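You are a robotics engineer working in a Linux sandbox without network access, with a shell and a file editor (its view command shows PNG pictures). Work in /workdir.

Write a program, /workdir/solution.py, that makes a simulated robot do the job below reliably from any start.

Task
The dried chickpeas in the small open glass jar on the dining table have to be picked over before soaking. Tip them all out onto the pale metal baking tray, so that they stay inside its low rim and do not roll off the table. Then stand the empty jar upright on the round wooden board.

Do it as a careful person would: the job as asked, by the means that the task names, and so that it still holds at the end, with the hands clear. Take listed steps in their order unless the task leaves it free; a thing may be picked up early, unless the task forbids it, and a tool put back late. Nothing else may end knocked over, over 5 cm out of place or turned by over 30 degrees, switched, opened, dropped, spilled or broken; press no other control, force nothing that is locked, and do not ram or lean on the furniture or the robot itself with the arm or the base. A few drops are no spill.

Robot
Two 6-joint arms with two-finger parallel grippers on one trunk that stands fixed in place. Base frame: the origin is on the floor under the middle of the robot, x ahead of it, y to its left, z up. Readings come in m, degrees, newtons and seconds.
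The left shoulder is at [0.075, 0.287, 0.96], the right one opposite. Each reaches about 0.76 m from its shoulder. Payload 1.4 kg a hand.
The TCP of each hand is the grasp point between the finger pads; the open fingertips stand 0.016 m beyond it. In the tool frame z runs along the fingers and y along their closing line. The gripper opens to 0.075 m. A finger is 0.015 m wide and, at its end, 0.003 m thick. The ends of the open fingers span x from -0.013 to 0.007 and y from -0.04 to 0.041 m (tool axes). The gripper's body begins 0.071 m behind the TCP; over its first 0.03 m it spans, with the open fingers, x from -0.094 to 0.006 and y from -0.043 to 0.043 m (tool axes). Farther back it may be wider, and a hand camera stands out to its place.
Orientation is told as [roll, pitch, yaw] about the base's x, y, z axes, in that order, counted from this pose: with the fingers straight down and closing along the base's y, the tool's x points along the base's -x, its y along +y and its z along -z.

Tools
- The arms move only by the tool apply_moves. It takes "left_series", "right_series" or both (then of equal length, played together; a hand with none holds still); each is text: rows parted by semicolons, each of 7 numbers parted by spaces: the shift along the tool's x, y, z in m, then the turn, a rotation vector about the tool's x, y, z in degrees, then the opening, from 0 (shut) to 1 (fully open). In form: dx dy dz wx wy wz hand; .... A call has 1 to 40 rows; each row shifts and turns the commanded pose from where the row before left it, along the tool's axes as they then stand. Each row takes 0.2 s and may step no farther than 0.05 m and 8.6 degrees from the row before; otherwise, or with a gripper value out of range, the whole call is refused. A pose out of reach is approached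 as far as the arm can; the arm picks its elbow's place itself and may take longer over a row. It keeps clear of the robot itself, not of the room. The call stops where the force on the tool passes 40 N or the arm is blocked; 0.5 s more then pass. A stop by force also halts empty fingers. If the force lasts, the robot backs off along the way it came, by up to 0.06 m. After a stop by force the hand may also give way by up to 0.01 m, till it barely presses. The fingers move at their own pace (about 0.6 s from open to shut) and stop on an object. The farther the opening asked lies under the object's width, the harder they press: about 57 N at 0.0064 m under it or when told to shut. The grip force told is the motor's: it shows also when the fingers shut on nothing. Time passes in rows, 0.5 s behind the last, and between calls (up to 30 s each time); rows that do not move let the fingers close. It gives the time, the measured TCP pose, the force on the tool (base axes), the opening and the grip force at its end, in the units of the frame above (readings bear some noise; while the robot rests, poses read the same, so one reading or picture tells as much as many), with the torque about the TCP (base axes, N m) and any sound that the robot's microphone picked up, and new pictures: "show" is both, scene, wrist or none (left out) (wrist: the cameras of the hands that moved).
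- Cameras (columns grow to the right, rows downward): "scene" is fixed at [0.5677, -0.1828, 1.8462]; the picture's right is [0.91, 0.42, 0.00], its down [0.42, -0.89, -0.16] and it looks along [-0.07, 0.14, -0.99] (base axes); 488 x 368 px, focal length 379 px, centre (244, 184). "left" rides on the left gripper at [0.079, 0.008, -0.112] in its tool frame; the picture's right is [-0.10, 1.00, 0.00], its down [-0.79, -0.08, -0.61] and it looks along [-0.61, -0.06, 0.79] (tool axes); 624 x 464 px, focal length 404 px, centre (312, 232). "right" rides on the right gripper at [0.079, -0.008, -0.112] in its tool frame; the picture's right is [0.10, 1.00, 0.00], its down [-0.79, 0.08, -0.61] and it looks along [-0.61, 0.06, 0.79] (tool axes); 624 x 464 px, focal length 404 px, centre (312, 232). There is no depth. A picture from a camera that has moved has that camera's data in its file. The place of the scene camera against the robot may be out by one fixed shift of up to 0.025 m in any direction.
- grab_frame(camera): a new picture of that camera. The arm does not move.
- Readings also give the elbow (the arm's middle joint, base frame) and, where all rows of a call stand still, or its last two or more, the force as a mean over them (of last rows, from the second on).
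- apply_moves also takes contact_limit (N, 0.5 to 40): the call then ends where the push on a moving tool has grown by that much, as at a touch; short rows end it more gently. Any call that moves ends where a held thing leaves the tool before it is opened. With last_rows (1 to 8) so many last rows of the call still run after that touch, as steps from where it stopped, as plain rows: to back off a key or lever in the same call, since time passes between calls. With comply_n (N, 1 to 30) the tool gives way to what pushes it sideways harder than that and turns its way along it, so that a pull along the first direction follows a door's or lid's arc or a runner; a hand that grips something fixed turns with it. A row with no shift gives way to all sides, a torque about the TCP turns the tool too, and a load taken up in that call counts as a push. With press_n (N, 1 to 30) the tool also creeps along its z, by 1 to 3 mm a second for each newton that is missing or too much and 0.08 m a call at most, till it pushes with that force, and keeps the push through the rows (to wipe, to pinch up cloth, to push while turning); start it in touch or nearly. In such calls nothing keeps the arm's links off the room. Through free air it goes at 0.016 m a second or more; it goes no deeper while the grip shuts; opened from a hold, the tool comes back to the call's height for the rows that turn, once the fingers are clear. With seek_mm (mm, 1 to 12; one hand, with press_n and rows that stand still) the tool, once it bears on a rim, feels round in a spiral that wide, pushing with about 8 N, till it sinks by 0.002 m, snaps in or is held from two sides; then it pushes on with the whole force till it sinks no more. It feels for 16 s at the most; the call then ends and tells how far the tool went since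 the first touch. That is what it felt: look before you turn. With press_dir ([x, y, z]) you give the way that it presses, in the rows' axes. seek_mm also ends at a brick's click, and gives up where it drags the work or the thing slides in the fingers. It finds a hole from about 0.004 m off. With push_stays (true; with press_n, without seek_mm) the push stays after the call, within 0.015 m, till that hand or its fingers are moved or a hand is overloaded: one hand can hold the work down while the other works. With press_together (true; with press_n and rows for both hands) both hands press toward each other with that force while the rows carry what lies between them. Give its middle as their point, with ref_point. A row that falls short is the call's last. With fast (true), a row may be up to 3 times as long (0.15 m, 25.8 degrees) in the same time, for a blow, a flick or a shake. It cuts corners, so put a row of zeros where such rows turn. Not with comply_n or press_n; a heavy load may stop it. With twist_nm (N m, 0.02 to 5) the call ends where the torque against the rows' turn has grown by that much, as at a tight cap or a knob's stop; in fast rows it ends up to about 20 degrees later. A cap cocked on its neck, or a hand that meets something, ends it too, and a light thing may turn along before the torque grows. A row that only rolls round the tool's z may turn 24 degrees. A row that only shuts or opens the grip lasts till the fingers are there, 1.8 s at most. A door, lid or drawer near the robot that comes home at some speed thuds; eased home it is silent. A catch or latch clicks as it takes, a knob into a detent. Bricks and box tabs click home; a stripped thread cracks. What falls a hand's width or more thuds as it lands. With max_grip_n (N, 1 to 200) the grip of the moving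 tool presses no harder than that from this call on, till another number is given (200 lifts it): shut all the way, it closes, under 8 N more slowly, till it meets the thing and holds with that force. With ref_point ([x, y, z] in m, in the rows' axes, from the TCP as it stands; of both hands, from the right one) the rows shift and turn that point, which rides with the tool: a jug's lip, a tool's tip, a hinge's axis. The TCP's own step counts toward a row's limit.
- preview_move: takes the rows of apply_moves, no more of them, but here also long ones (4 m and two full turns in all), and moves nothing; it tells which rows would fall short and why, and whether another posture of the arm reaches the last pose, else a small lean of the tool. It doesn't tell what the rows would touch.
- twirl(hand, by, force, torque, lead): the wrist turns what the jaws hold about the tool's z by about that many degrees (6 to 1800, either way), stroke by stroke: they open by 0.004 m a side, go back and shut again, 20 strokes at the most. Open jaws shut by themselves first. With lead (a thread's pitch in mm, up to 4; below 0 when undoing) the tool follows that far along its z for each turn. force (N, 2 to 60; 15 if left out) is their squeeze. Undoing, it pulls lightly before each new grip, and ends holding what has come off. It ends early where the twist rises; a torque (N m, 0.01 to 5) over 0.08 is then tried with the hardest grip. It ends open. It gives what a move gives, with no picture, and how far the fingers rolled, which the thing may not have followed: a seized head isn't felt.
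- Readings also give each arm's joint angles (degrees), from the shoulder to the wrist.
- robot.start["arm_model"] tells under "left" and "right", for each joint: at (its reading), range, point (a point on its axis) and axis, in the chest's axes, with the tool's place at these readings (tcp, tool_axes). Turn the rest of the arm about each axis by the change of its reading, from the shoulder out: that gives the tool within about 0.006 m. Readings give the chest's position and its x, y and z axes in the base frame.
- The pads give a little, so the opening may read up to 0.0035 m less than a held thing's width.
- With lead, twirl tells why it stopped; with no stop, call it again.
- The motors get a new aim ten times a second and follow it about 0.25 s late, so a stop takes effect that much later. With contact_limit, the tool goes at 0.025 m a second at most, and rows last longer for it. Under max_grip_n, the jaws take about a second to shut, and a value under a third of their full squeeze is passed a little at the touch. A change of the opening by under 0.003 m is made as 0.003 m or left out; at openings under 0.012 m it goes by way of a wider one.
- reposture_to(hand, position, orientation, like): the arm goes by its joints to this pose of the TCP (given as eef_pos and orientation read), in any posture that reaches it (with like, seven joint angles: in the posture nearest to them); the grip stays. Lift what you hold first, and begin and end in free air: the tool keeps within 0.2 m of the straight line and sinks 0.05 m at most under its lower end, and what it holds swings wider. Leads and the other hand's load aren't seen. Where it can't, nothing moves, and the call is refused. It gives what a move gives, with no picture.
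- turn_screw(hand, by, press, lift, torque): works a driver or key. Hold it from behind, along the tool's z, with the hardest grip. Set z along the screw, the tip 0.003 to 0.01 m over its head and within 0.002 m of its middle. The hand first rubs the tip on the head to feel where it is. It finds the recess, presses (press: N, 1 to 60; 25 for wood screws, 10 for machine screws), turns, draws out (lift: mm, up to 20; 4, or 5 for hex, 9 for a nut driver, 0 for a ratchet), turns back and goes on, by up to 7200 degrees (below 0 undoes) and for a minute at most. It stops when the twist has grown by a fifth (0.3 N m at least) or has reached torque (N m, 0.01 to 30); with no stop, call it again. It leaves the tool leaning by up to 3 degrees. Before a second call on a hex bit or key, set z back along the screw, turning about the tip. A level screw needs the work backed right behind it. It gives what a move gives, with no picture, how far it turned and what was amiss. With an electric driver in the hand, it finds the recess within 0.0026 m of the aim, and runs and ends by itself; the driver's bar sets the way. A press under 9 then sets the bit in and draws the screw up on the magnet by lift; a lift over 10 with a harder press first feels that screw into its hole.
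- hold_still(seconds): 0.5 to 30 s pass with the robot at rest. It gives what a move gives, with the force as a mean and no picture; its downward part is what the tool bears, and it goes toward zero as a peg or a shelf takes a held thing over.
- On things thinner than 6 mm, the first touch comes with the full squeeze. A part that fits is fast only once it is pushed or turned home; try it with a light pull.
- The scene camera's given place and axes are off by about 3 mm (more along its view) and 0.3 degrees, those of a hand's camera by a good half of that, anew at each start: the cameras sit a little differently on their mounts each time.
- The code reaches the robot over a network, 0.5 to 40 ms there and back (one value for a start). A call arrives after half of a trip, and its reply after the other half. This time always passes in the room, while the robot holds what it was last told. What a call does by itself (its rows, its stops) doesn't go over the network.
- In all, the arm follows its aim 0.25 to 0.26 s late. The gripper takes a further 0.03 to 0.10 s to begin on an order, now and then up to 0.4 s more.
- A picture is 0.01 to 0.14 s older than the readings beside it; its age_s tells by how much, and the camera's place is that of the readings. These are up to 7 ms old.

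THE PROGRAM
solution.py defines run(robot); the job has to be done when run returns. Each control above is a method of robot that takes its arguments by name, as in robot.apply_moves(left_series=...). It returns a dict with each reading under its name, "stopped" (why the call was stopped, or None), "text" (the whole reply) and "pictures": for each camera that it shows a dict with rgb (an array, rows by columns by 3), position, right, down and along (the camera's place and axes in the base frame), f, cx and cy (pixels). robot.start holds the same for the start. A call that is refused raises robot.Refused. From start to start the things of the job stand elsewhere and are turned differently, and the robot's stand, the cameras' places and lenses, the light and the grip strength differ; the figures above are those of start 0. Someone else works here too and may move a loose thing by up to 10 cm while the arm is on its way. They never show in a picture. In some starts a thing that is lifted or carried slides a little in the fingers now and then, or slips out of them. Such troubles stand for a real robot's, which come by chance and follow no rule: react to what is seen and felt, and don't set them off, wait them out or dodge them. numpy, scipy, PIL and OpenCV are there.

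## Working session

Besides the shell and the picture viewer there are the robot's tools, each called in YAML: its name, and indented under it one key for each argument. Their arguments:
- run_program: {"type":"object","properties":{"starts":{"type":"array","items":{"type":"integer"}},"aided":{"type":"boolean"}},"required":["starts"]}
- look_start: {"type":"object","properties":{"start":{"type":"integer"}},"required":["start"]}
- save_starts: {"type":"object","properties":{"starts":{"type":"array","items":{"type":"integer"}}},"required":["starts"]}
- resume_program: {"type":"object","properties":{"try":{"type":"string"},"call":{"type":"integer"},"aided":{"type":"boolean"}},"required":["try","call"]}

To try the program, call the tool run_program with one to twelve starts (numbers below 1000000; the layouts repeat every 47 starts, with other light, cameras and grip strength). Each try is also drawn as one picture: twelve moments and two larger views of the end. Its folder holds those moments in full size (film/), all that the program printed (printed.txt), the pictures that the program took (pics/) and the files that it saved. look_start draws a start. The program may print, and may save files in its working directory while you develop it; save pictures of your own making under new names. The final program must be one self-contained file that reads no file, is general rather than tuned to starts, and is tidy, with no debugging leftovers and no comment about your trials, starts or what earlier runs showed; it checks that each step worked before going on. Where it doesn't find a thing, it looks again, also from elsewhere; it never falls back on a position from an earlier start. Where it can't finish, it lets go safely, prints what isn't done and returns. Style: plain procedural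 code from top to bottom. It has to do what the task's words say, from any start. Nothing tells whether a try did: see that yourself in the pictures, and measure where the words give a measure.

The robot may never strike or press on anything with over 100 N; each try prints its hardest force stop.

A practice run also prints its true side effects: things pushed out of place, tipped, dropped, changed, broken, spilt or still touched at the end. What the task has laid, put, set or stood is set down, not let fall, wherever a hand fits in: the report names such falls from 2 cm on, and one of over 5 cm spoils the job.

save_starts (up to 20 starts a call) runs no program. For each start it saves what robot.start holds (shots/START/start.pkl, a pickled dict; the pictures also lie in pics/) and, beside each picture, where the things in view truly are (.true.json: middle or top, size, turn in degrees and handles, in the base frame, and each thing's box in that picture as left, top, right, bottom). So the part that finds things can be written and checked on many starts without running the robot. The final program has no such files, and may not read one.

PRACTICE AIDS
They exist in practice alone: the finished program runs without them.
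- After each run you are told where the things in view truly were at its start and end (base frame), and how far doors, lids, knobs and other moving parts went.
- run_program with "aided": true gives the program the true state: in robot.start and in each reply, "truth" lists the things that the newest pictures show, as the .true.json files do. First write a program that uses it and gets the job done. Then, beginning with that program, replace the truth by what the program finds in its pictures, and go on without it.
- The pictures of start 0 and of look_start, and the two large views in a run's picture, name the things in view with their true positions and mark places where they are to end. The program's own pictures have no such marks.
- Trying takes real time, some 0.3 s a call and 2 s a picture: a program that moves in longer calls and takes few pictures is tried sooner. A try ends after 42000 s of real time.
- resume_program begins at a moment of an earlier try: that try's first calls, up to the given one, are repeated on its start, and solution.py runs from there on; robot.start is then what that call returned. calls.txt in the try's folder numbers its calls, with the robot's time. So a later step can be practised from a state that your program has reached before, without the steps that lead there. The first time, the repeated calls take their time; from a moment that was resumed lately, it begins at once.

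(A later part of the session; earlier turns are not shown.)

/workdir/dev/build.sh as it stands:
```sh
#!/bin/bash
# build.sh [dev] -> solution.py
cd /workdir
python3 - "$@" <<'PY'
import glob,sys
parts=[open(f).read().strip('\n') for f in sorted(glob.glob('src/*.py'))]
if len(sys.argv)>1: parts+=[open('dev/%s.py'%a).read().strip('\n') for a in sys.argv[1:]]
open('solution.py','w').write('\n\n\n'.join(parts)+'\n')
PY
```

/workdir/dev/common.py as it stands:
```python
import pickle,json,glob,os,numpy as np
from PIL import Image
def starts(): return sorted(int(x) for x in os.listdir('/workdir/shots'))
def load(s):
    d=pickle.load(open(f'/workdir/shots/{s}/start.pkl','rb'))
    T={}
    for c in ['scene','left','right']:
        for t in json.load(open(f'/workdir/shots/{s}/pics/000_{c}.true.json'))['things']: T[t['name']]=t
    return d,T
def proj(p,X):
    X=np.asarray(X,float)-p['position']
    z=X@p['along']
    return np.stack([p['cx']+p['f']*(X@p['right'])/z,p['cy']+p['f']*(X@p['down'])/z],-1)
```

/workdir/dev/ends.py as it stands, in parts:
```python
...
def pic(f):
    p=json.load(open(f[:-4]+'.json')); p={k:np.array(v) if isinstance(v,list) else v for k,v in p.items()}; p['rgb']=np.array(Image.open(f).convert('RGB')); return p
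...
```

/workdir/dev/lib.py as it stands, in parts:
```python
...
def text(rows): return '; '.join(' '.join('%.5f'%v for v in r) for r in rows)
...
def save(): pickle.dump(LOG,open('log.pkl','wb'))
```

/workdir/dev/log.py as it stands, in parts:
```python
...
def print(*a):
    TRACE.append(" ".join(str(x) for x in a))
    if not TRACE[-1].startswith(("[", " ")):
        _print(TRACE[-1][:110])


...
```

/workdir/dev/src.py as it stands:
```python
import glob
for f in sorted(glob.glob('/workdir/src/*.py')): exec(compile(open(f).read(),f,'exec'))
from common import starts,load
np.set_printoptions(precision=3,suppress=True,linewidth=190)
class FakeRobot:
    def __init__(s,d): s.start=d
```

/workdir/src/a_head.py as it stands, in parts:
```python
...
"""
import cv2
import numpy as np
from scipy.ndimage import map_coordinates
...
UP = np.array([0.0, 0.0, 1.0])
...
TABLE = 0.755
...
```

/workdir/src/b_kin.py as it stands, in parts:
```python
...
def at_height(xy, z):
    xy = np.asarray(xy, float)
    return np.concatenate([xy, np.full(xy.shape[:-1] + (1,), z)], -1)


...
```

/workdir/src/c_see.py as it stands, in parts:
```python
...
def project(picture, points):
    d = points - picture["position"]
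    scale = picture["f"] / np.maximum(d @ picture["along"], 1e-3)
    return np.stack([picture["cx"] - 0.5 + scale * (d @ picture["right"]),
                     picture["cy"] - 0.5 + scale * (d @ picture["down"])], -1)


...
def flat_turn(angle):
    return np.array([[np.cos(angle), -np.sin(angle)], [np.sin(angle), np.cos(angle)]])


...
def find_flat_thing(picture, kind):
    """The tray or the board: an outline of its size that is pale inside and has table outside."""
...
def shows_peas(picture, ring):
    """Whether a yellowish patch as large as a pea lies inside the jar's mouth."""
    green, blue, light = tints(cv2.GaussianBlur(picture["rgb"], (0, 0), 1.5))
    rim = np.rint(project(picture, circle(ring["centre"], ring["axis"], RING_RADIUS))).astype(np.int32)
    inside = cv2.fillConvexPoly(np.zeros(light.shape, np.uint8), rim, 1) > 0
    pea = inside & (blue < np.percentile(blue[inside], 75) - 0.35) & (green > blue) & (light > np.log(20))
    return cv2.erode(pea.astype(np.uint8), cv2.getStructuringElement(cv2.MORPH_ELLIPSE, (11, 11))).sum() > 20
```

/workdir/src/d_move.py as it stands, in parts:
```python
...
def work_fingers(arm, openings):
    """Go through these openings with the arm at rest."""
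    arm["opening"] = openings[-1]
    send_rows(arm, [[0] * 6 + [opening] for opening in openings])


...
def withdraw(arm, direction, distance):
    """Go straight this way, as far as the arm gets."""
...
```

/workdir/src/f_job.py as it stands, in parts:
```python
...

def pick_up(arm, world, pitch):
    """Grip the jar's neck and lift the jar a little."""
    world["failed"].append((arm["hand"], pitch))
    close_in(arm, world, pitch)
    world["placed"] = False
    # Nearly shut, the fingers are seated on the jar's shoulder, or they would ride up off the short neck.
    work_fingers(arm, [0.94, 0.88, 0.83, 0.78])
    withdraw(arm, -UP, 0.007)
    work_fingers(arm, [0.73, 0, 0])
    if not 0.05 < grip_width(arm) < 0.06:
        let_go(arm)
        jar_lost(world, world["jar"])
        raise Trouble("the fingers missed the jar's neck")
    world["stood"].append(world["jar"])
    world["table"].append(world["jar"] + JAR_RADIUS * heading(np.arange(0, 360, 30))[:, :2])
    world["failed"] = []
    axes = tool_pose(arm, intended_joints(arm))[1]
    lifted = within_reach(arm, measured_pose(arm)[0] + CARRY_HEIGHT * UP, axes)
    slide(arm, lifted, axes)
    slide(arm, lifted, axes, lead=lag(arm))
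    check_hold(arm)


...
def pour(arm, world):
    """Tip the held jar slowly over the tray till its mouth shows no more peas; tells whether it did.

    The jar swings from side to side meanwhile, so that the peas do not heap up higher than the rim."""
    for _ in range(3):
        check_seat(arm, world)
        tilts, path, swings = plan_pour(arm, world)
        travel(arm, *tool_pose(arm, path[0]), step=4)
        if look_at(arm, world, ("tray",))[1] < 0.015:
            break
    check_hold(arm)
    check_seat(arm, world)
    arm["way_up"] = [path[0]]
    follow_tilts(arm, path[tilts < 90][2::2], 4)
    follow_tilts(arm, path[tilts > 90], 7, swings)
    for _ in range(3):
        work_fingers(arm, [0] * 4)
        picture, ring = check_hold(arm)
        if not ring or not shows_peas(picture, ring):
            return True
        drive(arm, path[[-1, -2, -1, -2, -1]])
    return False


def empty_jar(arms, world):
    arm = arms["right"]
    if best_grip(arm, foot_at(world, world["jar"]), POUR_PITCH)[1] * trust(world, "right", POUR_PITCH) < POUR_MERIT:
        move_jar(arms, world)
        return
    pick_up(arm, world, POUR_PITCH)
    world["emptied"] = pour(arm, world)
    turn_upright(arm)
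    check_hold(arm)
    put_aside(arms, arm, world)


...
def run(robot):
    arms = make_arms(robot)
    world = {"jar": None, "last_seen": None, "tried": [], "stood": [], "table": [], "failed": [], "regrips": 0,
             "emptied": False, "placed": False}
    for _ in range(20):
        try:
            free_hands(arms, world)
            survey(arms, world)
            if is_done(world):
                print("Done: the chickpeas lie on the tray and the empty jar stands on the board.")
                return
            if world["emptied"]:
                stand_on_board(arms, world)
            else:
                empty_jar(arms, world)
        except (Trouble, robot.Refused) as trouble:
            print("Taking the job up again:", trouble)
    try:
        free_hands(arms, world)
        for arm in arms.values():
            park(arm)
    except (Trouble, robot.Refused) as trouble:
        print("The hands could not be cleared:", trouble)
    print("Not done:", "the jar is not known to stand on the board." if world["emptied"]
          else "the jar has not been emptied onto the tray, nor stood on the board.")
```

```bash
cd /workdir && cut -c1-170 runs/022_start4/trace.txt | sed -n '/^\[110\]/,$p' | head -120
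```

```text
[110]  t 150.9 right x1 at [ 0.4477 -0.0481  0.85  ] w 0.0528 gf 54 F [-2.6, -1.3, 1.2]
[111]  t 152.7 right x5 at [ 0.4485 -0.0473  0.8511] w 0.0749 gf 0 F [-1.0, -0.4, 1.3]
[112]  t 154.4 right x6 at [ 0.4449 -0.0485  0.9294] w 0.0749 gf 0 F [-0.2, -0.1, -2.5]
[113] grab_frame right TRUE jar [0.445, -0.051, 0.8]
   ring [ 0.4458 -0.0518  0.8468] axis [ 0.06 -0.04  1.  ] sup 0.93
[114]  t 159.3 right x21 at [ 0.1621 -0.475   1.1113] w 0.0749 gf 0 F [0.3, -1.6, 3.6]
[115] grab_frame scene TRUE jar [0.445, -0.051, 0.8]
    tray [ 0.6627 -0.151 ] yaw 45 score 0.95
    board [0.4341 0.1936] yaw 0 score 1.00
    carry 8.5 ('left', 70.0, array([0.4341, 0.1936, 0.771 ]))
 == PICK left 70.0 [ 0.4507 -0.0552]
[116]  t 163.9 left x19 at [ 0.4291 -0.0331  0.933 ] w 0.0750 gf 0 F [-9.4, 8.6, -3.4]
[117] grab_frame left TRUE jar [0.445, -0.051, 0.8]
   ring [ 0.4463 -0.0427  0.8406] axis [ 0.07 -0.02  1.  ] sup 0.86
    sight [ 0.4511 -0.0441  0.8418] off [ 22.  -11.  -91.2]
[118]  t 166.0 left x6 at [ 0.4439 -0.0374  0.8732] w 0.0750 gf 0 F [-10.0, 7.1, -1.4]
[119] grab_frame left TRUE jar [0.489, -0.079, 0.8]
   ring [ 0.4946 -0.0729  0.8386] axis [0.06 0.   1.  ] sup 0.83
Taking the job up again: the jar stands elsewhere
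[120]  t 167.3 left x3 at [ 0.446  -0.0389  0.9114] w 0.0750 gf 0 F [-6.2, 5.1, -1.7]
[121]  t 171.4 left x17 at [0.2596 0.3367 1.108 ] w 0.0750 gf 0 F [-0.7, -3.1, -3.8]
[122] grab_frame scene TRUE jar [0.489, -0.079, 0.8]
    tray [ 0.6626 -0.1511] yaw 45 score 0.95
    board [0.4341 0.1937] yaw 0 score 1.00
    carry 5.5 ('left', 60.0, array([0.4341, 0.1937, 0.771 ]))
 == PICK left 60.0 [ 0.4965 -0.0732]
[123]  t 176.1 left x19 at [ 0.4677 -0.0476  0.9286] w 0.0750 gf 0 F [-0.5, -0.3, -0.4]
[124] grab_frame left TRUE jar [0.489, -0.079, 0.8]
   ring [ 0.4916 -0.0732  0.8383] axis [ 0.05 -0.01  1.  ] sup 0.97
    sight [ 0.4952 -0.0738  0.8395] off [ 27.5 -26.2 -89.1]
[125]  t 178.4 left x7 at [ 0.4859 -0.0645  0.868 ] w 0.0750 gf 0 F [-9.4, 7.8, -0.7]
[126] grab_frame left TRUE jar [0.489, -0.079, 0.8]
   ring [ 0.4951 -0.0719  0.8406] axis [ 0.07 -0.02  1.  ] sup 0.71
    sight [ 0.4965 -0.0722  0.8413] off [ 10.6  -7.7 -26.7]
[127]  t 179.9 left x4 at [ 0.4971 -0.0742  0.8389] w 0.0750 gf 0 F [-12.9, 9.9, 0.6]
[128] grab_frame left TRUE jar [0.489, -0.079, 0.8]
   ring [ 0.4968 -0.0713  0.8419] axis [ 0.07 -0.02  1.  ] sup 0.75
[129]  t 181.6 left x4 at [ 0.4995 -0.0753  0.84  ] w 0.0591 gf 0 F [-6.3, 5.1, -0.3]
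[130]  t 182.4 left x1 at [ 0.5003 -0.0763  0.8365] w 0.0591 gf 0 F [0.5, -0.9, 1.6]
[131]  t 183.5 left x3 at [ 0.5013 -0.079   0.8384] w 0.0534 gf 57 F [1.5, 0.3, 2.1]
[132]  t 185.5 left x4 at [ 0.4981 -0.0775  0.867 ] w 0.0000 gf 44 F [0.8, 0.4, 0.0] STOPPED stopped in row 4 (left hand): the held thing left the tool; the commanded pos
Taking the job up again: the left arm was stopped: stopped in row 4 (left hand): the held thing left the tool; the commanded pose is now the measured one
[133]  t 186.2 left x1 at [ 0.4967 -0.0766  0.8689] w 0.0000 gf 44 F [-1.8, 2.1, -1.9]
[134]  t 187.5 left x1 at [ 0.4966 -0.0765  0.8679] w 0.0745 gf 0 F [-3.7, 3.4, -0.9]
[135]  t 188.4 left x1 at [ 0.4966 -0.0761  0.8735] w 0.0745 gf 0 F [-7.9, 6.7, -2.2]
[136]  t 192.9 left x20 at [0.2583 0.3382 1.109 ] w 0.0745 gf 0 F [-0.1, -2.0, -2.4]
[137] grab_frame scene TRUE jar [0.48, -0.072, 0.8]
    tray [ 0.6627 -0.1509] yaw 45 score 0.95
    board [0.4341 0.1937] yaw 0 score 1.00
    mouth guesses [array([ 0.4721, -0.0735])]
    guess [ 0.4721 -0.0735]
    carry 5.5 ('left', 60.0, array([0.4341, 0.1937, 0.771 ]))
 == PICK left 60.0 [ 0.4721 -0.0735]
[138]  t 197.3 left x18 at [ 0.4474 -0.0468  0.9309] w 0.0745 gf 0 F [1.6, -1.7, 2.1]
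[139] grab_frame left TRUE jar [0.48, -0.072, 0.8]
   ring [ 0.4823 -0.0652  0.8382] axis [ 0.05 -0.01  1.  ] sup 0.96
    sight [ 0.4859 -0.0659  0.8398] off [ 38.5 -19.1 -91.1]
[140]  t 199.7 left x7 at [ 0.4731 -0.0581  0.8679] w 0.0745 gf 0 F [-4.7, 3.9, -0.4]
[141] grab_frame left TRUE jar [0.48, -0.072, 0.8]
   ring [ 0.4863 -0.0649  0.8403] axis [ 0.06 -0.01  1.  ] sup 0.78
    sight [ 0.4877 -0.0651  0.841 ] off [ 14.6  -7.  -26.9]
[142]  t 200.6 left x1 at [ 0.4796 -0.059   0.8688] w 0.0745 gf 0 F [-8.2, 5.1, -1.0]
[143] grab_frame left TRUE jar [0.48, -0.072, 0.8]
   ring [ 0.4864 -0.0651  0.8403] axis [ 0.05 -0.    1.  ] sup 0.78
    sight [ 0.4878 -0.0653  0.8407] off [  8.2  -6.3 -28.1]
[144]  t 202.3 left x5 at [ 0.4871 -0.0645  0.838 ] w 0.0745 gf 0 F [-6.1, 4.5, 0.2]
[145] grab_frame left TRUE jar [0.48, -0.072, 0.8]
   ring [ 0.4871 -0.0644  0.8417] axis [ 0.07 -0.02  1.  ] sup 0.75
[146]  t 204.0 left x4 at [ 0.4907 -0.0676  0.8383] w 0.0585 gf 0 F [6.2, -4.5, 0.5]
[147]  t 204.8 left x1 at [ 0.4915 -0.0683  0.8363] w 0.0585 gf 0 F [-2.7, 2.0, 2.1]
[148]  t 205.9 left x3 at [ 0.493  -0.0707  0.8381] w 0.0536 gf 57 F [-0.9, 0.0, 2.6]
[149]  t 207.2 left x4 at [ 0.491  -0.069   0.8684] w 0.0536 gf 58 F [-6.8, 5.3, -2.0]
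[150]  t 208.0 left x1 at [ 0.4924 -0.0687  0.8724] w 0.0536 gf 57 F [-4.1, 3.8, -2.6]
[151] grab_frame left TRUE jar [0.481, -0.067, 0.835]
   ring [ 0.4863 -0.0639  0.8795] axis [ 0.09 -0.03  1.  ] sup 0.67
   HELD mouth [ 3.7 -0.7 -9.8] depth 6.5 pitch 59 tilt 5 true-read [-2. -5.  0.]
[152]  t 212.1 left x17 at [0.442  0.192  0.8892] w 0.0528 gf 53 F [5.2, -1.8, -0.7]
[153] grab_frame scene TRUE jar [0.428, 0.193, 0.853]
    board [0.434  0.1936] yaw 0 score 0.92
 == SET [0.4341 0.1937 0.771 ]
[154] grab_frame left TRUE jar [0.428, 0.193, 0.853]
   ring None
   HELD mouth [ 3.7 -0.7 -9.8] depth 6.5 pitch 59 tilt 5 true-read [-2. -1.  1.]
[155]  t 213.0 left x1 at [0.4419 0.1921 0.889 ] w 0.0528 gf 53 F [3.7, -2.0, -1.6]
[156]  t 214.1 left x3 at [0.4422 0.1917 0.8771] w 0.0528 gf 53 F [1.0, -0.9, 1.0]
[157]  t 215.0 left x2 at [0.444  0.1919 0.8741] w 0.0528 gf 53 F [0.4, 0.7, 1.1]
[158]  t 216.0 left x2 at [0.4442 0.192  0.8673] w 0.0528 gf 53 F [-0.9, -0.9, 1.7]
[159]  t 216.9 left x2 at [0.4434 0.1918 0.8611] w 0.0528 gf 53 F [0.9, -0.9, 2.0]
[160]  t 217.8 left x2 at [0.4428 0.1921 0.8549] w 0.0528 gf 53 F [-1.4, 0.5, 1.4]
[161]  t 218.8 left x2 at [0.4454 0.1916 0.8524] w 0.0528 gf 53 F [-0.1, 0.0, 2.0]
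[162]  t 219.7 left x2 at [0.4481 0.1909 0.852 ] w 0.0528 gf 53 F [-0.2, -0.1, 4.8]
[163]  t 220.6 left x2 at [0.4521 0.19   0.8517] w 0.0528 gf 53 F [-1.9, -0.5, 6.5]
[164]  t 221.4 left x1 at [0.4522 0.1904 0.8518] w 0.0528 gf 53 F [-1.1, 0.2, 4.4]
[165]  t 223.1 left x5 at [0.4503 0.1912 0.8495] w 0.0750 gf 0 F [0.0, -0.7, 2.0]
[166]  t 224.8 left x6 at [0.4081 0.2042 0.9193] w 0.0750 gf 0 F [-4.0, 1.5, -3.8]
[167] grab_frame left TRUE jar [0.438, 0.192, 0.816]
   ring [0.439  0.1947 0.8535] axis [0.06 0.   1.  ] sup 0.85
[168]  t 227.2 left x8 at [0.2582 0.3352 1.1103] w 0.0750 gf 0 F [0.2, -3.7, -4.5]
[169] grab_frame scene TRUE jar [0.438, 0.192, 0.816]
    tray [ 0.6627 -0.1508] yaw 45 score 0.95
    board [0.434  0.1938] yaw 0 score 1.00
Done: the chickpeas lie on the tray and the empty jar stands on the board.
 cpu 11.5
```

```bash
cd /workdir && python3 - <<'EOF'
import re
def sub(f,a,b):
    s=open(f).read(); assert s.count(a)==1,(f,a,s.count(a)); open(f,'w').write(s.replace(a,b))
sub('src/a_head.py','import cv2\n','from contextlib import suppress\n\nimport cv2\n')
sub('src/f_job.py','''def pick_up(arm, world, pitch):''','''def grip_neck(arm):
    """Seat the nearly shut fingers on the jar's shoulder, or they would ride up off the short neck; then shut them.

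    The robot takes a brush on both sides for a hold and stops where that ends, which does no harm here."""
    with suppress(Trouble):
        work_fingers(arm, [0.94, 0.88, 0.83, 0.78])
    with suppress(Trouble):
        withdraw(arm, -UP, 0.007)
    with suppress(Trouble):
        work_fingers(arm, [0.73, 0])
    work_fingers(arm, [0])


def pick_up(arm, world, pitch):''')
sub('src/f_job.py','''    # Nearly shut, the fingers are seated on the jar's shoulder, or they would ride up off the short neck.
    work_fingers(arm, [0.94, 0.88, 0.83, 0.78])
    withdraw(arm, -UP, 0.007)
    work_fingers(arm, [0.73, 0, 0])
''','''    grip_neck(arm)
''')
sub('src/f_job.py','''        if not ring or not shows_peas(picture, ring):''','''        if ring and not shows_peas(picture, ring):''')
sub('src/f_job.py','''    world["emptied"] = pour(arm, world)
''','''    world["seen_empty"] = pour(arm, world)
    world["pours"] += 1
    world["emptied"] = world["seen_empty"] or world["pours"] == 3
''')
sub('src/f_job.py','''    world = {"jar": None, "last_seen": None, "tried": [], "stood": [], "table": [], "failed": [], "regrips": 0,
             "emptied": False, "placed": False}''','''    world = {"jar": None, "last_seen": None, "tried": [], "stood": [], "table": [], "failed": [],
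             "regrips": 0, "pours": 0, "seen_empty": False, "emptied": False, "placed": False}''')
sub('src/f_job.py','''                print("Done: the chickpeas lie on the tray and the empty jar stands on the board.")
''','''                print("Done: the chickpeas are poured onto the tray and the empty jar stands on the board."
                      if world["seen_empty"] else "Not done: the jar stands on the board, but was not seen empty.")
''')
EOF
dev/build.sh log && python3 -c "import solution"
```

```text
(no output)
```

run_program:
  starts: [470,471,472,473,474,475,476,477,478,479,480,481]

```text
start 470: the program ran to its end; ended at 146 s after 102 calls; force stops 0; side effects: none; picture: runs/023_start470/film.png
truly, at the start (base frame, m): jelly jar middle [0.523, -0.089, 0.8], turned -144.0 degrees; baking tray middle [0.742, -0.149, 0.764], turned 45.0 degrees; round serving board middle [0.509, 0.198, 0.763], turned 45.0 degrees
truly, at the end (base frame, m): jelly jar middle [0.503, 0.196, 0.816], turned -122.0 degrees; baking tray middle [0.742, -0.149, 0.764], turned 45.0 degrees; round serving board middle [0.509, 0.198, 0.763], turned 45.0 degrees; wicker flower vase middle [0.506, 0.583, 0.919], turned 45.0 degrees
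truly, parts that move: far table leaf slides from 0 (shut) to 300 (open) mm: 0 at the start, 0 to 0 on the way, 0 at the end; near table leaf slides from 0 (shut) to 300 (open) mm: 0 at the start, 0 to 0 on the way, 0 at the end
Taking the job up again: a pose is out of the right arm's reach
Taking the job up again: the jar gives way to the fingers
Done: the chickpeas are poured onto the tray and the empty jar stands on the board.

start 471: the program ran to its end; ended at 112 s after 89 calls; force stops 0; side effects: none; picture: runs/023_start471/film.png
truly, at the start (base frame, m): jelly jar middle [0.283, 0.061, 0.8], turned 63.0 degrees; baking tray middle [0.672, -0.078, 0.764], turned 45.0 degrees; round serving board middle [0.438, 0.269, 0.763], turned 45.0 degrees
truly, at the end (base frame, m): jelly jar middle [0.433, 0.265, 0.816], turned 80.0 degrees; baking tray middle [0.672, -0.078, 0.764], turned 45.0 degrees; round serving board middle [0.438, 0.269, 0.763], turned 45.0 degrees; wicker flower vase middle [0.436, 0.654, 0.919], turned 45.0 degrees
Done: the chickpeas are poured onto the tray and the empty jar stands on the board.

start 472: the program ran to its end; ended at 119 s after 97 calls; force stops 0; side effects: none; picture: runs/023_start472/film.png
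truly, at the start (base frame, m): jelly jar middle [0.372, -0.043, 0.8], turned -115.0 degrees; baking tray middle [0.636, -0.113, 0.764], turned 45.0 degrees; round serving board middle [0.403, 0.233, 0.763], turned 45.0 degrees
truly, at the end (base frame, m): jelly jar middle [0.415, 0.238, 0.816], turned -76.0 degrees; baking tray middle [0.636, -0.113, 0.764], turned 45.0 degrees; round serving board middle [0.403, 0.233, 0.763], turned 45.0 degrees; wicker flower vase middle [0.4, 0.618, 0.919], turned 45.0 degrees
Done: the chickpeas are poured onto the tray and the empty jar stands on the board.

start 473: the program ran to its end; ended at 110 s after 88 calls; force stops 0; side effects: none; picture: runs/023_start473/film.png
truly, at the start (base frame, m): jelly jar middle [0.368, 0.033, 0.8], turned 111.0 degrees; baking tray middle [0.707, -0.113, 0.764], turned 45.0 degrees; round serving board middle [0.474, 0.233, 0.763], turned 45.0 degrees; far table leaf middle [0.378, 0.435, 0.72], slid to 0.0 (shut 0.0, open 0.3)
truly, at the end (base frame, m): jelly jar middle [0.479, 0.245, 0.816], turned 130.0 degrees; baking tray middle [0.707, -0.113, 0.764], turned 45.0 degrees; round serving board middle [0.474, 0.233, 0.763], turned 45.0 degrees; wicker flower vase middle [0.471, 0.618, 0.919], turned 45.0 degrees
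truly, parts that move: far table leaf slides from 0 (shut) to 300 (open) mm: 0 at the start, 0 to 0 on the way, 0 at the end
Done: the chickpeas are poured onto the tray and the empty jar stands on the board.

start 474: the program ran to its end; ended at 172 s after 134 calls; force stops 0; side effects: none; picture: runs/023_start474/film.png
truly, at the start (base frame, m): jelly jar middle [0.371, -0.035, 0.8], turned -27.0 degrees; baking tray middle [0.672, -0.149, 0.764], turned 45.0 degrees; round serving board middle [0.438, 0.198, 0.763], turned 45.0 degrees; far table leaf middle [0.343, 0.399, 0.72], slid to 0.0 (shut 0.0, open 0.3)
truly, at the end (base frame, m): jelly jar middle [0.436, 0.207, 0.816], turned -7.0 degrees; baking tray middle [0.672, -0.149, 0.764], turned 45.0 degrees; round serving board middle [0.438, 0.198, 0.763], turned 45.0 degrees; wicker flower vase middle [0.436, 0.583, 0.919], turned 45.0 degrees
truly, parts that move: far table leaf slides from 0 (shut) to 300 (open) mm: 0 at the start, 0 to 0 on the way, 0 at the end
Taking the job up again: the jar is not where it was expected
Taking the job up again: the left arm was stopped: stopped in row 7 (left hand): the held thing left the tool;
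Taking the job up again: the left arm was stopped: stopped in row 4 (left hand): the held thing left the tool;
Done: the chickpeas are poured onto the tray and the empty jar stands on the board.

start 475: the program ran to its end; ended at 150 s after 114 calls; force stops 0; side effects: none; picture: runs/023_start475/film.png
truly, at the start (base frame, m): jelly jar middle [0.359, 0.034, 0.8], turned -176.0 degrees; baking tray middle [0.707, -0.113, 0.764], turned 45.0 degrees; round serving board middle [0.474, 0.233, 0.763], turned 45.0 degrees; far table leaf middle [0.378, 0.435, 0.72], slid to 0.0 (shut 0.0, open 0.3)
truly, at the end (base frame, m): jelly jar middle [0.471, 0.225, 0.816], turned -153.0 degrees; baking tray middle [0.707, -0.113, 0.764], turned 45.0 degrees; round serving board middle [0.474, 0.233, 0.763], turned 45.0 degrees; wicker flower vase middle [0.471, 0.618, 0.919], turned 45.0 degrees
truly, parts that move: far table leaf slides from 0 (shut) to 300 (open) mm: 0 at the start, 0 to 0 on the way, 0 at the end
Taking the job up again: the right arm was stopped: stopped in row 1 (right hand): the held thing left the too
Taking the job up again: the right arm was stopped: stopped in row 1 (right hand): the held thing left the too
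Taking the job up again: the jar stands elsewhere
Done: the chickpeas are poured onto the tray and the empty jar stands on the board.

start 476: the program ran to its end; ended at 140 s after 113 calls; force stops 0; side effects: none; picture: runs/023_start476/film.png
truly, at the start (base frame, m): jelly jar middle [0.407, 0.014, 0.8], turned 101.0 degrees; baking tray middle [0.742, -0.078, 0.764], turned 45.0 degrees; round serving board middle [0.509, 0.269, 0.763], turned 45.0 degrees; far table leaf middle [0.414, 0.47, 0.72], slid to 0.0 (shut 0.0, open 0.3)
truly, at the end (base frame, m): jelly jar middle [0.512, 0.254, 0.816], turned 139.0 degrees; baking tray middle [0.742, -0.078, 0.764], turned 45.0 degrees; round serving board middle [0.509, 0.269, 0.763], turned 45.0 degrees; wicker flower vase middle [0.506, 0.653, 0.919], turned 45.0 degrees
truly, parts that move: far table leaf slides from 0 (shut) to 300 (open) mm: 0 at the start, 0 to 0 on the way, 0 at the end
Taking the job up again: the left arm was stopped: stopped in row 6 (left hand): the held thing left the tool;
Done: the chickpeas are poured onto the tray and the empty jar stands on the board.

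start 477: the program ran to its end; ended at 115 s after 85 calls; force stops 0; side effects: none; picture: runs/023_start477/film.png
truly, at the start (base frame, m): jelly jar middle [0.443, -0.059, 0.8], turned 79.0 degrees; baking tray middle [0.707, -0.113, 0.764], turned 45.0 degrees; round serving board middle [0.474, 0.233, 0.763], turned 45.0 degrees
truly, at the end (base frame, m): jelly jar middle [0.476, 0.224, 0.816], turned 98.0 degrees; baking tray middle [0.707, -0.113, 0.764], turned 45.0 degrees; round serving board middle [0.474, 0.233, 0.763], turned 45.0 degrees; wicker flower vase middle [0.471, 0.618, 0.919], turned 45.0 degrees
truly, parts that move: far table leaf slides from 0 (shut) to 300 (open) mm: 0 at the start, 0 to 0 on the way, 0 at the end
Done: the chickpeas are poured onto the tray and the empty jar stands on the board.

start 478: the program ran to its end; ended at 130 s after 94 calls; force stops 0; side effects: none; picture: runs/023_start478/film.png
truly, at the start (base frame, m): jelly jar middle [0.391, -0.101, 0.8], turned -156.0 degrees; baking tray middle [0.672, -0.149, 0.764], turned 45.0 degrees; round serving board middle [0.438, 0.198, 0.763], turned 45.0 degrees
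truly, at the end (base frame, m): jelly jar middle [0.451, 0.194, 0.816], turned -137.0 degrees; baking tray middle [0.672, -0.149, 0.764], turned 45.0 degrees; round serving board middle [0.438, 0.198, 0.763], turned 45.0 degrees; wicker flower vase middle [0.436, 0.583, 0.919], turned 45.0 degrees
Taking the job up again: the jar is not where it was expected
Done: the chickpeas are poured onto the tray and the empty jar stands on the board.

start 479: the program ran to its end; ended at 111 s after 85 calls; force stops 0; side effects: none; picture: runs/023_start479/film.png
truly, at the start (base frame, m): jelly jar middle [0.324, 0.055, 0.8], turned -144.0 degrees; baking tray middle [0.707, -0.113, 0.764], turned 45.0 degrees; round serving board middle [0.474, 0.233, 0.763], turned 45.0 degrees
truly, at the end (base frame, m): jelly jar middle [0.492, 0.231, 0.816], turned -130.0 degrees; baking tray middle [0.707, -0.113, 0.764], turned 45.0 degrees; round serving board middle [0.474, 0.233, 0.763], turned 45.0 degrees; wicker flower vase middle [0.471, 0.618, 0.919], turned 45.0 degrees
Done: the chickpeas are poured onto the tray and the empty jar stands on the board.

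start 480: the program ran to its end; ended at 121 s after 86 calls; force stops 0; side effects: none; picture: runs/023_start480/film.png
truly, at the start (base frame, m): jelly jar middle [0.484, -0.07, 0.8], turned -56.0 degrees; baking tray middle [0.778, -0.113, 0.764], turned 45.0 degrees; round serving board middle [0.441, 0.183, 0.763], turned -132.0 degrees
truly, at the end (base frame, m): jelly jar middle [0.46, 0.188, 0.816], turned -17.0 degrees; baking tray middle [0.778, -0.113, 0.764], turned 45.0 degrees; round serving board middle [0.441, 0.183, 0.763], turned -132.0 degrees; wicker flower vase middle [0.542, 0.618, 0.919], turned 45.0 degrees
truly, parts that move: far table leaf slides from 0 (shut) to 300 (open) mm: 0 at the start, 0 to 0 on the way, 0 at the end
Done: the chickpeas are poured onto the tray and the empty jar stands on the board.

start 481: the program ran to its end; ended at 112 s after 91 calls; force stops 0; side effects: none; picture: runs/023_start481/film.png
truly, at the start (base frame, m): jelly jar middle [0.379, 0.025, 0.8], turned 37.0 degrees; baking tray middle [0.707, -0.113, 0.764], turned 45.0 degrees; round serving board middle [0.474, 0.233, 0.763], turned 45.0 degrees; far table leaf middle [0.378, 0.435, 0.72], slid to 0.0 (shut 0.0, open 0.3)
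truly, at the end (base frame, m): jelly jar middle [0.471, 0.24, 0.816], turned 61.0 degrees; baking tray middle [0.707, -0.113, 0.764], turned 45.0 degrees; round serving board middle [0.474, 0.233, 0.763], turned 45.0 degrees; wicker flower vase middle [0.471, 0.618, 0.919], turned 45.0 degrees
truly, parts that move: far table leaf slides from 0 (shut) to 300 (open) mm: 0 at the start, 0 to 0 on the way, 0 at the end
Done: the chickpeas are poured onto the tray and the empty jar stands on the board.
```

```bash
cd /workdir/dev && ls ../runs/023_start470 ../runs/023_start470/film; ls ../runs/023_start470/pics | tail -8; cat > verify.py <<'EOF'
# per run: tray plan view, whole last scene picture, and the last hand picture of the jar (cropped)
from src import *
from ends import pic
import sys,glob,re,os
from PIL import Image,ImageDraw
runs=sys.argv[2:]; cols=3; cw,ch=620,250
W=Image.new('RGB',(cols*cw,-(-len(runs)//cols)*ch))
for i,r in enumerate(runs):
    X,Y=i%cols*cw,i//cols*ch
    p=pic(sorted(glob.glob(r+'/pics/*_scene.png'))[-1]); t=find_flat_thing(p,'tray')
    g=np.stack(np.meshgrid(np.arange(-175,175),np.arange(-125,125)),-1)*.0015*[1,-1]
    im=Image.fromarray(cv2.remap(p['rgb'],*np.moveaxis(project(p,at_height(g@flat_turn(t['yaw']).T+t['at'],TABLE+.006)).astype(np.float32),-1,0),cv2.INTER_CUBIC)); d=ImageDraw.Draw(im)
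    d.text((3,3),r.split('/')[-1],fill=(0,0,255)); W.paste(im,(X,Y))
    h=sorted(glob.glob(r+'/pics/*_left.png')+glob.glob(r+'/pics/*_right.png'))[-1]
    W.paste(Image.open(h).convert('RGB').crop((162,110,462,390)).resize((268,250)),(X+350,Y))
W.save(sys.argv[1])
EOF
python3 verify.py /workdir/pics/v023.png ../runs/023_*
```

```text
../runs/023_start470:
calls.txt
film
film.png
log.pkl
pics
printed.txt
solution.py
trace.txt

../runs/023_start470/film:
00_0s.png
01_13s.png
02_27s.png
03_39s.png
04_52s.png
05_64s.png
06_83s.png
07_97s.png
08_113s.png
09_127s.png
10_138s.png
11_146s.png
105_scene.json
105_scene.png
106_left.json
106_left.png
120_left.json
120_left.png
123_scene.json
123_scene.png
```

View /workdir/pics/v023.png

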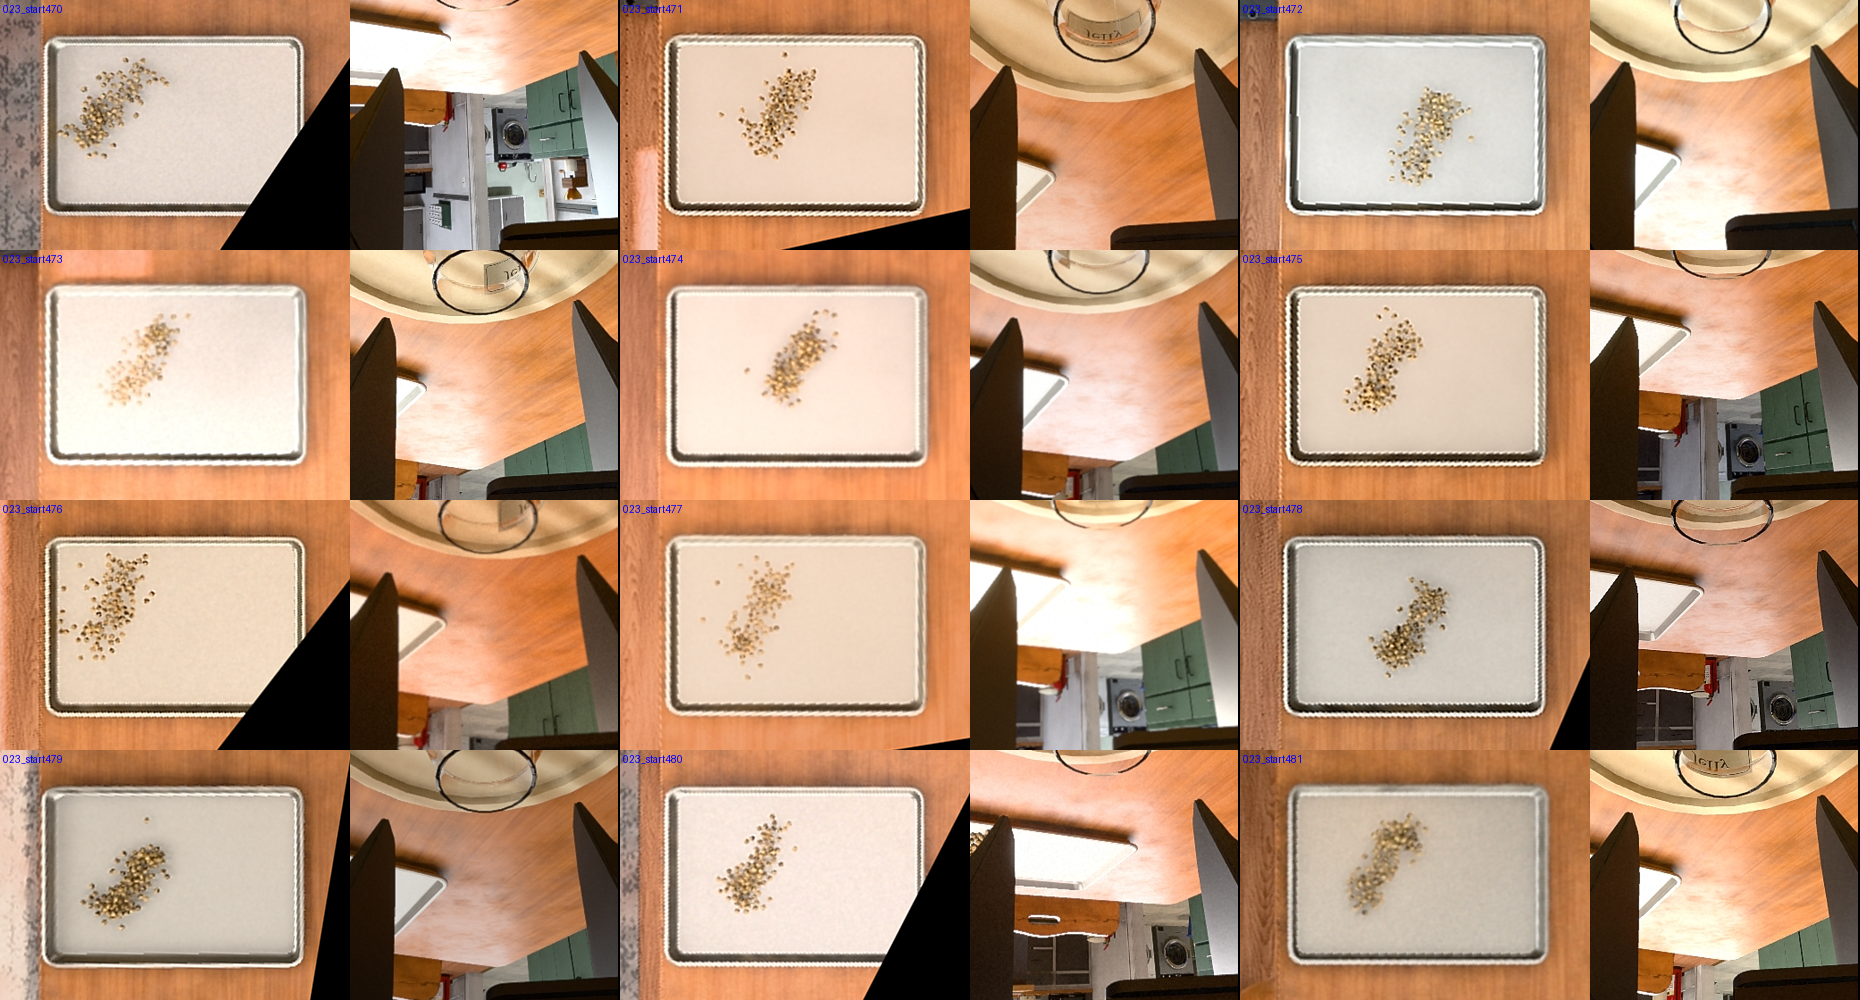

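```bash
cd /workdir/dev && sed -i 's/crop((162,110,462,390))/crop((200,0,425,210))/' verify.py && python3 verify.py /workdir/pics/v023.png ../runs/023_*; cd ..; for r in runs/023_start47{0,4,5,6}; do echo == $r; grep -E "HELD|PICK|SET|STOPPED|Taking|PEAS|swings" $r/trace.txt | cut -c1-130; done
```

```text
== runs/023_start470
 == PICK right 152.0 [ 0.512 -0.082]
Taking the job up again: a pose is out of the right arm's reach
 == PICK right 152.0 [ 0.5375 -0.076 ]
   HELD mouth [ 2.4 -0.1 -4.6] depth 4.0 pitch 157 tilt 8 true-read None
   swings [-4.6072  4.6072] margin 0.120
   HELD mouth [ 4.5 -0.9 -4.5] depth 6.0 pitch 156 tilt 24 true-read None
   HELD mouth [-1.5 -1.1 -4.6] depth 2.0 pitch 138 tilt 134 true-read None
    PEAS False
   HELD mouth [-1.2 -0.5 -3.7] depth 1.5 pitch 140 tilt 19 true-read None
 == SET [ 0.528 -0.038  0.755]
   HELD mouth [-0.8 -0.7 -5.1] depth 2.4 pitch 143 tilt 6 true-read None
 == PICK left 50.0 [ 0.542  -0.0483]
Taking the job up again: the jar gives way to the fingers
 == PICK left 50.0 [ 0.5312 -0.0613]
   HELD mouth [-0.6  2.  -0.2] depth 0.5 pitch 49 tilt 2 true-read None
 == SET [0.5023 0.1994 0.771 ]
   HELD mouth [-0.6  2.  -0.2] depth 0.5 pitch 49 tilt 3 true-read None
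== runs/023_start474
 == PICK right 152.0 [ 0.364 -0.014]
[13]  t 19.9 right x1 at [ 0.3779 -0.0366  0.8483] w 0.0580 gf 0 F [0.8, -0.2, 0.6] STOPPED stopped in row 1 (right hand): the hel
   HELD mouth [-0.2 -0.9  0.2] depth -0.3 pitch 154 tilt 2 true-read None
   swings [-4.6302  4.6302] margin 0.127
   HELD mouth [-0.5 -0.8 -0.7] depth -0.1 pitch 155 tilt 25 true-read None
   HELD mouth [-0.4 -0.6 -0.7] depth -0.1 pitch 154 tilt 153 true-read None
    PEAS False
   HELD mouth [-0.7 -0.9 -0.9] depth -0.2 pitch 152 tilt 27 true-read None
 == SET [ 0.416 -0.022  0.755]
   HELD mouth [-1.3 -0.6 -0.3] depth -1.0 pitch 149 tilt 1 true-read None
 == PICK left 80.0 [ 0.4196 -0.0142]
Taking the job up again: the jar is not where it was expected
 == PICK left 60.0 [ 0.4332 -0.0915]
   HELD mouth [ 2.7  2.  -5.2] depth 2.9 pitch 56 tilt 6 true-read None
[78]  t 108.0 left x16 at [0.4886 0.0248 0.8825] w 0.0000 gf 41 F [0.7, -0.7, 0.9] STOPPED stopped in row 7 (left hand): the held 
Taking the job up again: the left arm was stopped: stopped in row 7 (left hand): the held thing left the tool; the commanded pose 
 == PICK left 70.0 [ 0.4646 -0.0112]
[96]  t 129.9 left x4 at [ 0.4753 -0.0255  0.8804] w 0.0000 gf 44 F [0.3, 0.0, 0.6] STOPPED stopped in row 4 (left hand): the held
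Taking the job up again: the left arm was stopped: stopped in row 4 (left hand): the held thing left the tool; the commanded pose 
 == PICK left 70.0 [ 0.4613 -0.0095]
   HELD mouth [ 5.3  2.2 -1. ] depth -1.0 pitch 69 tilt 5 true-read None
 == SET [0.4359 0.2133 0.771 ]
   HELD mouth [ 4.8  2.6 -1.4] depth -0.5 pitch 68 tilt 5 true-read None
== runs/023_start475
 == PICK right 152.0 [0.352 0.034]
[15]  t 24.4 right x1 at [0.3587 0.0387 0.8941] w 0.0000 gf 41 F [-0.2, -0.6, 0.3] STOPPED stopped in row 1 (right hand): the held
Taking the job up again: the right arm was stopped: stopped in row 1 (right hand): the held thing left the tool; the commanded pos
[16]  t 25.5 right x3 at [0.3569 0.0375 0.8963] w 0.0000 gf 41 F [0.7, 0.0, 0.2] STOPPED stopped in row 1 (right hand): the held t
Taking the job up again: the right arm was stopped: stopped in row 1 (right hand): the held thing left the tool; the commanded pos
 == PICK right 152.0 [0.352 0.03 ]
   HELD mouth [ 0.8 -0.7 -3.3] depth 2.2 pitch 154 tilt 2 true-read None
   swings [-4.6302  4.6302] margin 0.116
   HELD mouth [ 0.8 -0.2 -4.2] depth 2.5 pitch 155 tilt 26 true-read None
   HELD mouth [ 1.9 -0.4 -2.8] depth 3.0 pitch 153 tilt 152 true-read None
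    PEAS False
   HELD mouth [ 1.4 -0.2 -2.3] depth 2.3 pitch 153 tilt 27 true-read None
 == SET [ 0.464 -0.038  0.755]
   HELD mouth [ 1.3 -0.2 -3.7] depth 2.8 pitch 153 tilt 4 true-read None
 == PICK left 70.0 [ 0.4653 -0.0284]
Taking the job up again: the jar stands elsewhere
 == PICK left 60.0 [ 0.5237 -0.0209]
   HELD mouth [ 0.9  0.  -2.5] depth 1.8 pitch 60 tilt 1 true-read None
 == SET [0.4648 0.2262 0.771 ]
   HELD mouth [6.6 0.5 1.8] depth -4.8 pitch 60 tilt 1 true-read None
== runs/023_start476
 == PICK right 152.0 [0.396 0.006]
   HELD mouth [-0.2 -0.6 -2.7] depth 1.1 pitch 154 tilt 2 true-read None
   swings [-4.5733  4.5733] margin 0.113
   HELD mouth [-1.4  0.4 -4.6] depth 1.0 pitch 151 tilt 23 true-read None
   HELD mouth [-0.7 -1.4 -3.1] depth 1.3 pitch 144 tilt 143 true-read None
    PEAS False
   HELD mouth [ 0.4 -0.8 -2.6] depth 1.9 pitch 144 tilt 21 true-read None
 == SET [0.48  0.01  0.755]
   HELD mouth [-0.3 -0.7 -2.4] depth 1.3 pitch 141 tilt 3 true-read None
 == PICK left 70.0 [0.4852 0.0127]
   HELD mouth [ 5.7  0.4 -5.8] depth 3.1 pitch 67 tilt 4 true-read None
[73]  t 98.7 left x11 at [0.5207 0.1276 0.8836] w 0.0000 gf 38 F [-0.1, 0.1, -2.1] STOPPED stopped in row 6 (left hand): the held 
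Taking the job up again: the left arm was stopped: stopped in row 6 (left hand): the held thing left the tool; the commanded pose 
 == PICK left 70.0 [0.4907 0.0596]
   HELD mouth [ 2.9  0.2 -4.7] depth 3.1 pitch 66 tilt 4 true-read None
 == SET [0.5022 0.2571 0.771 ]
   HELD mouth [ 4.8  0.8 -0.9] depth -0.8 pitch 69 tilt 1 true-read None
```

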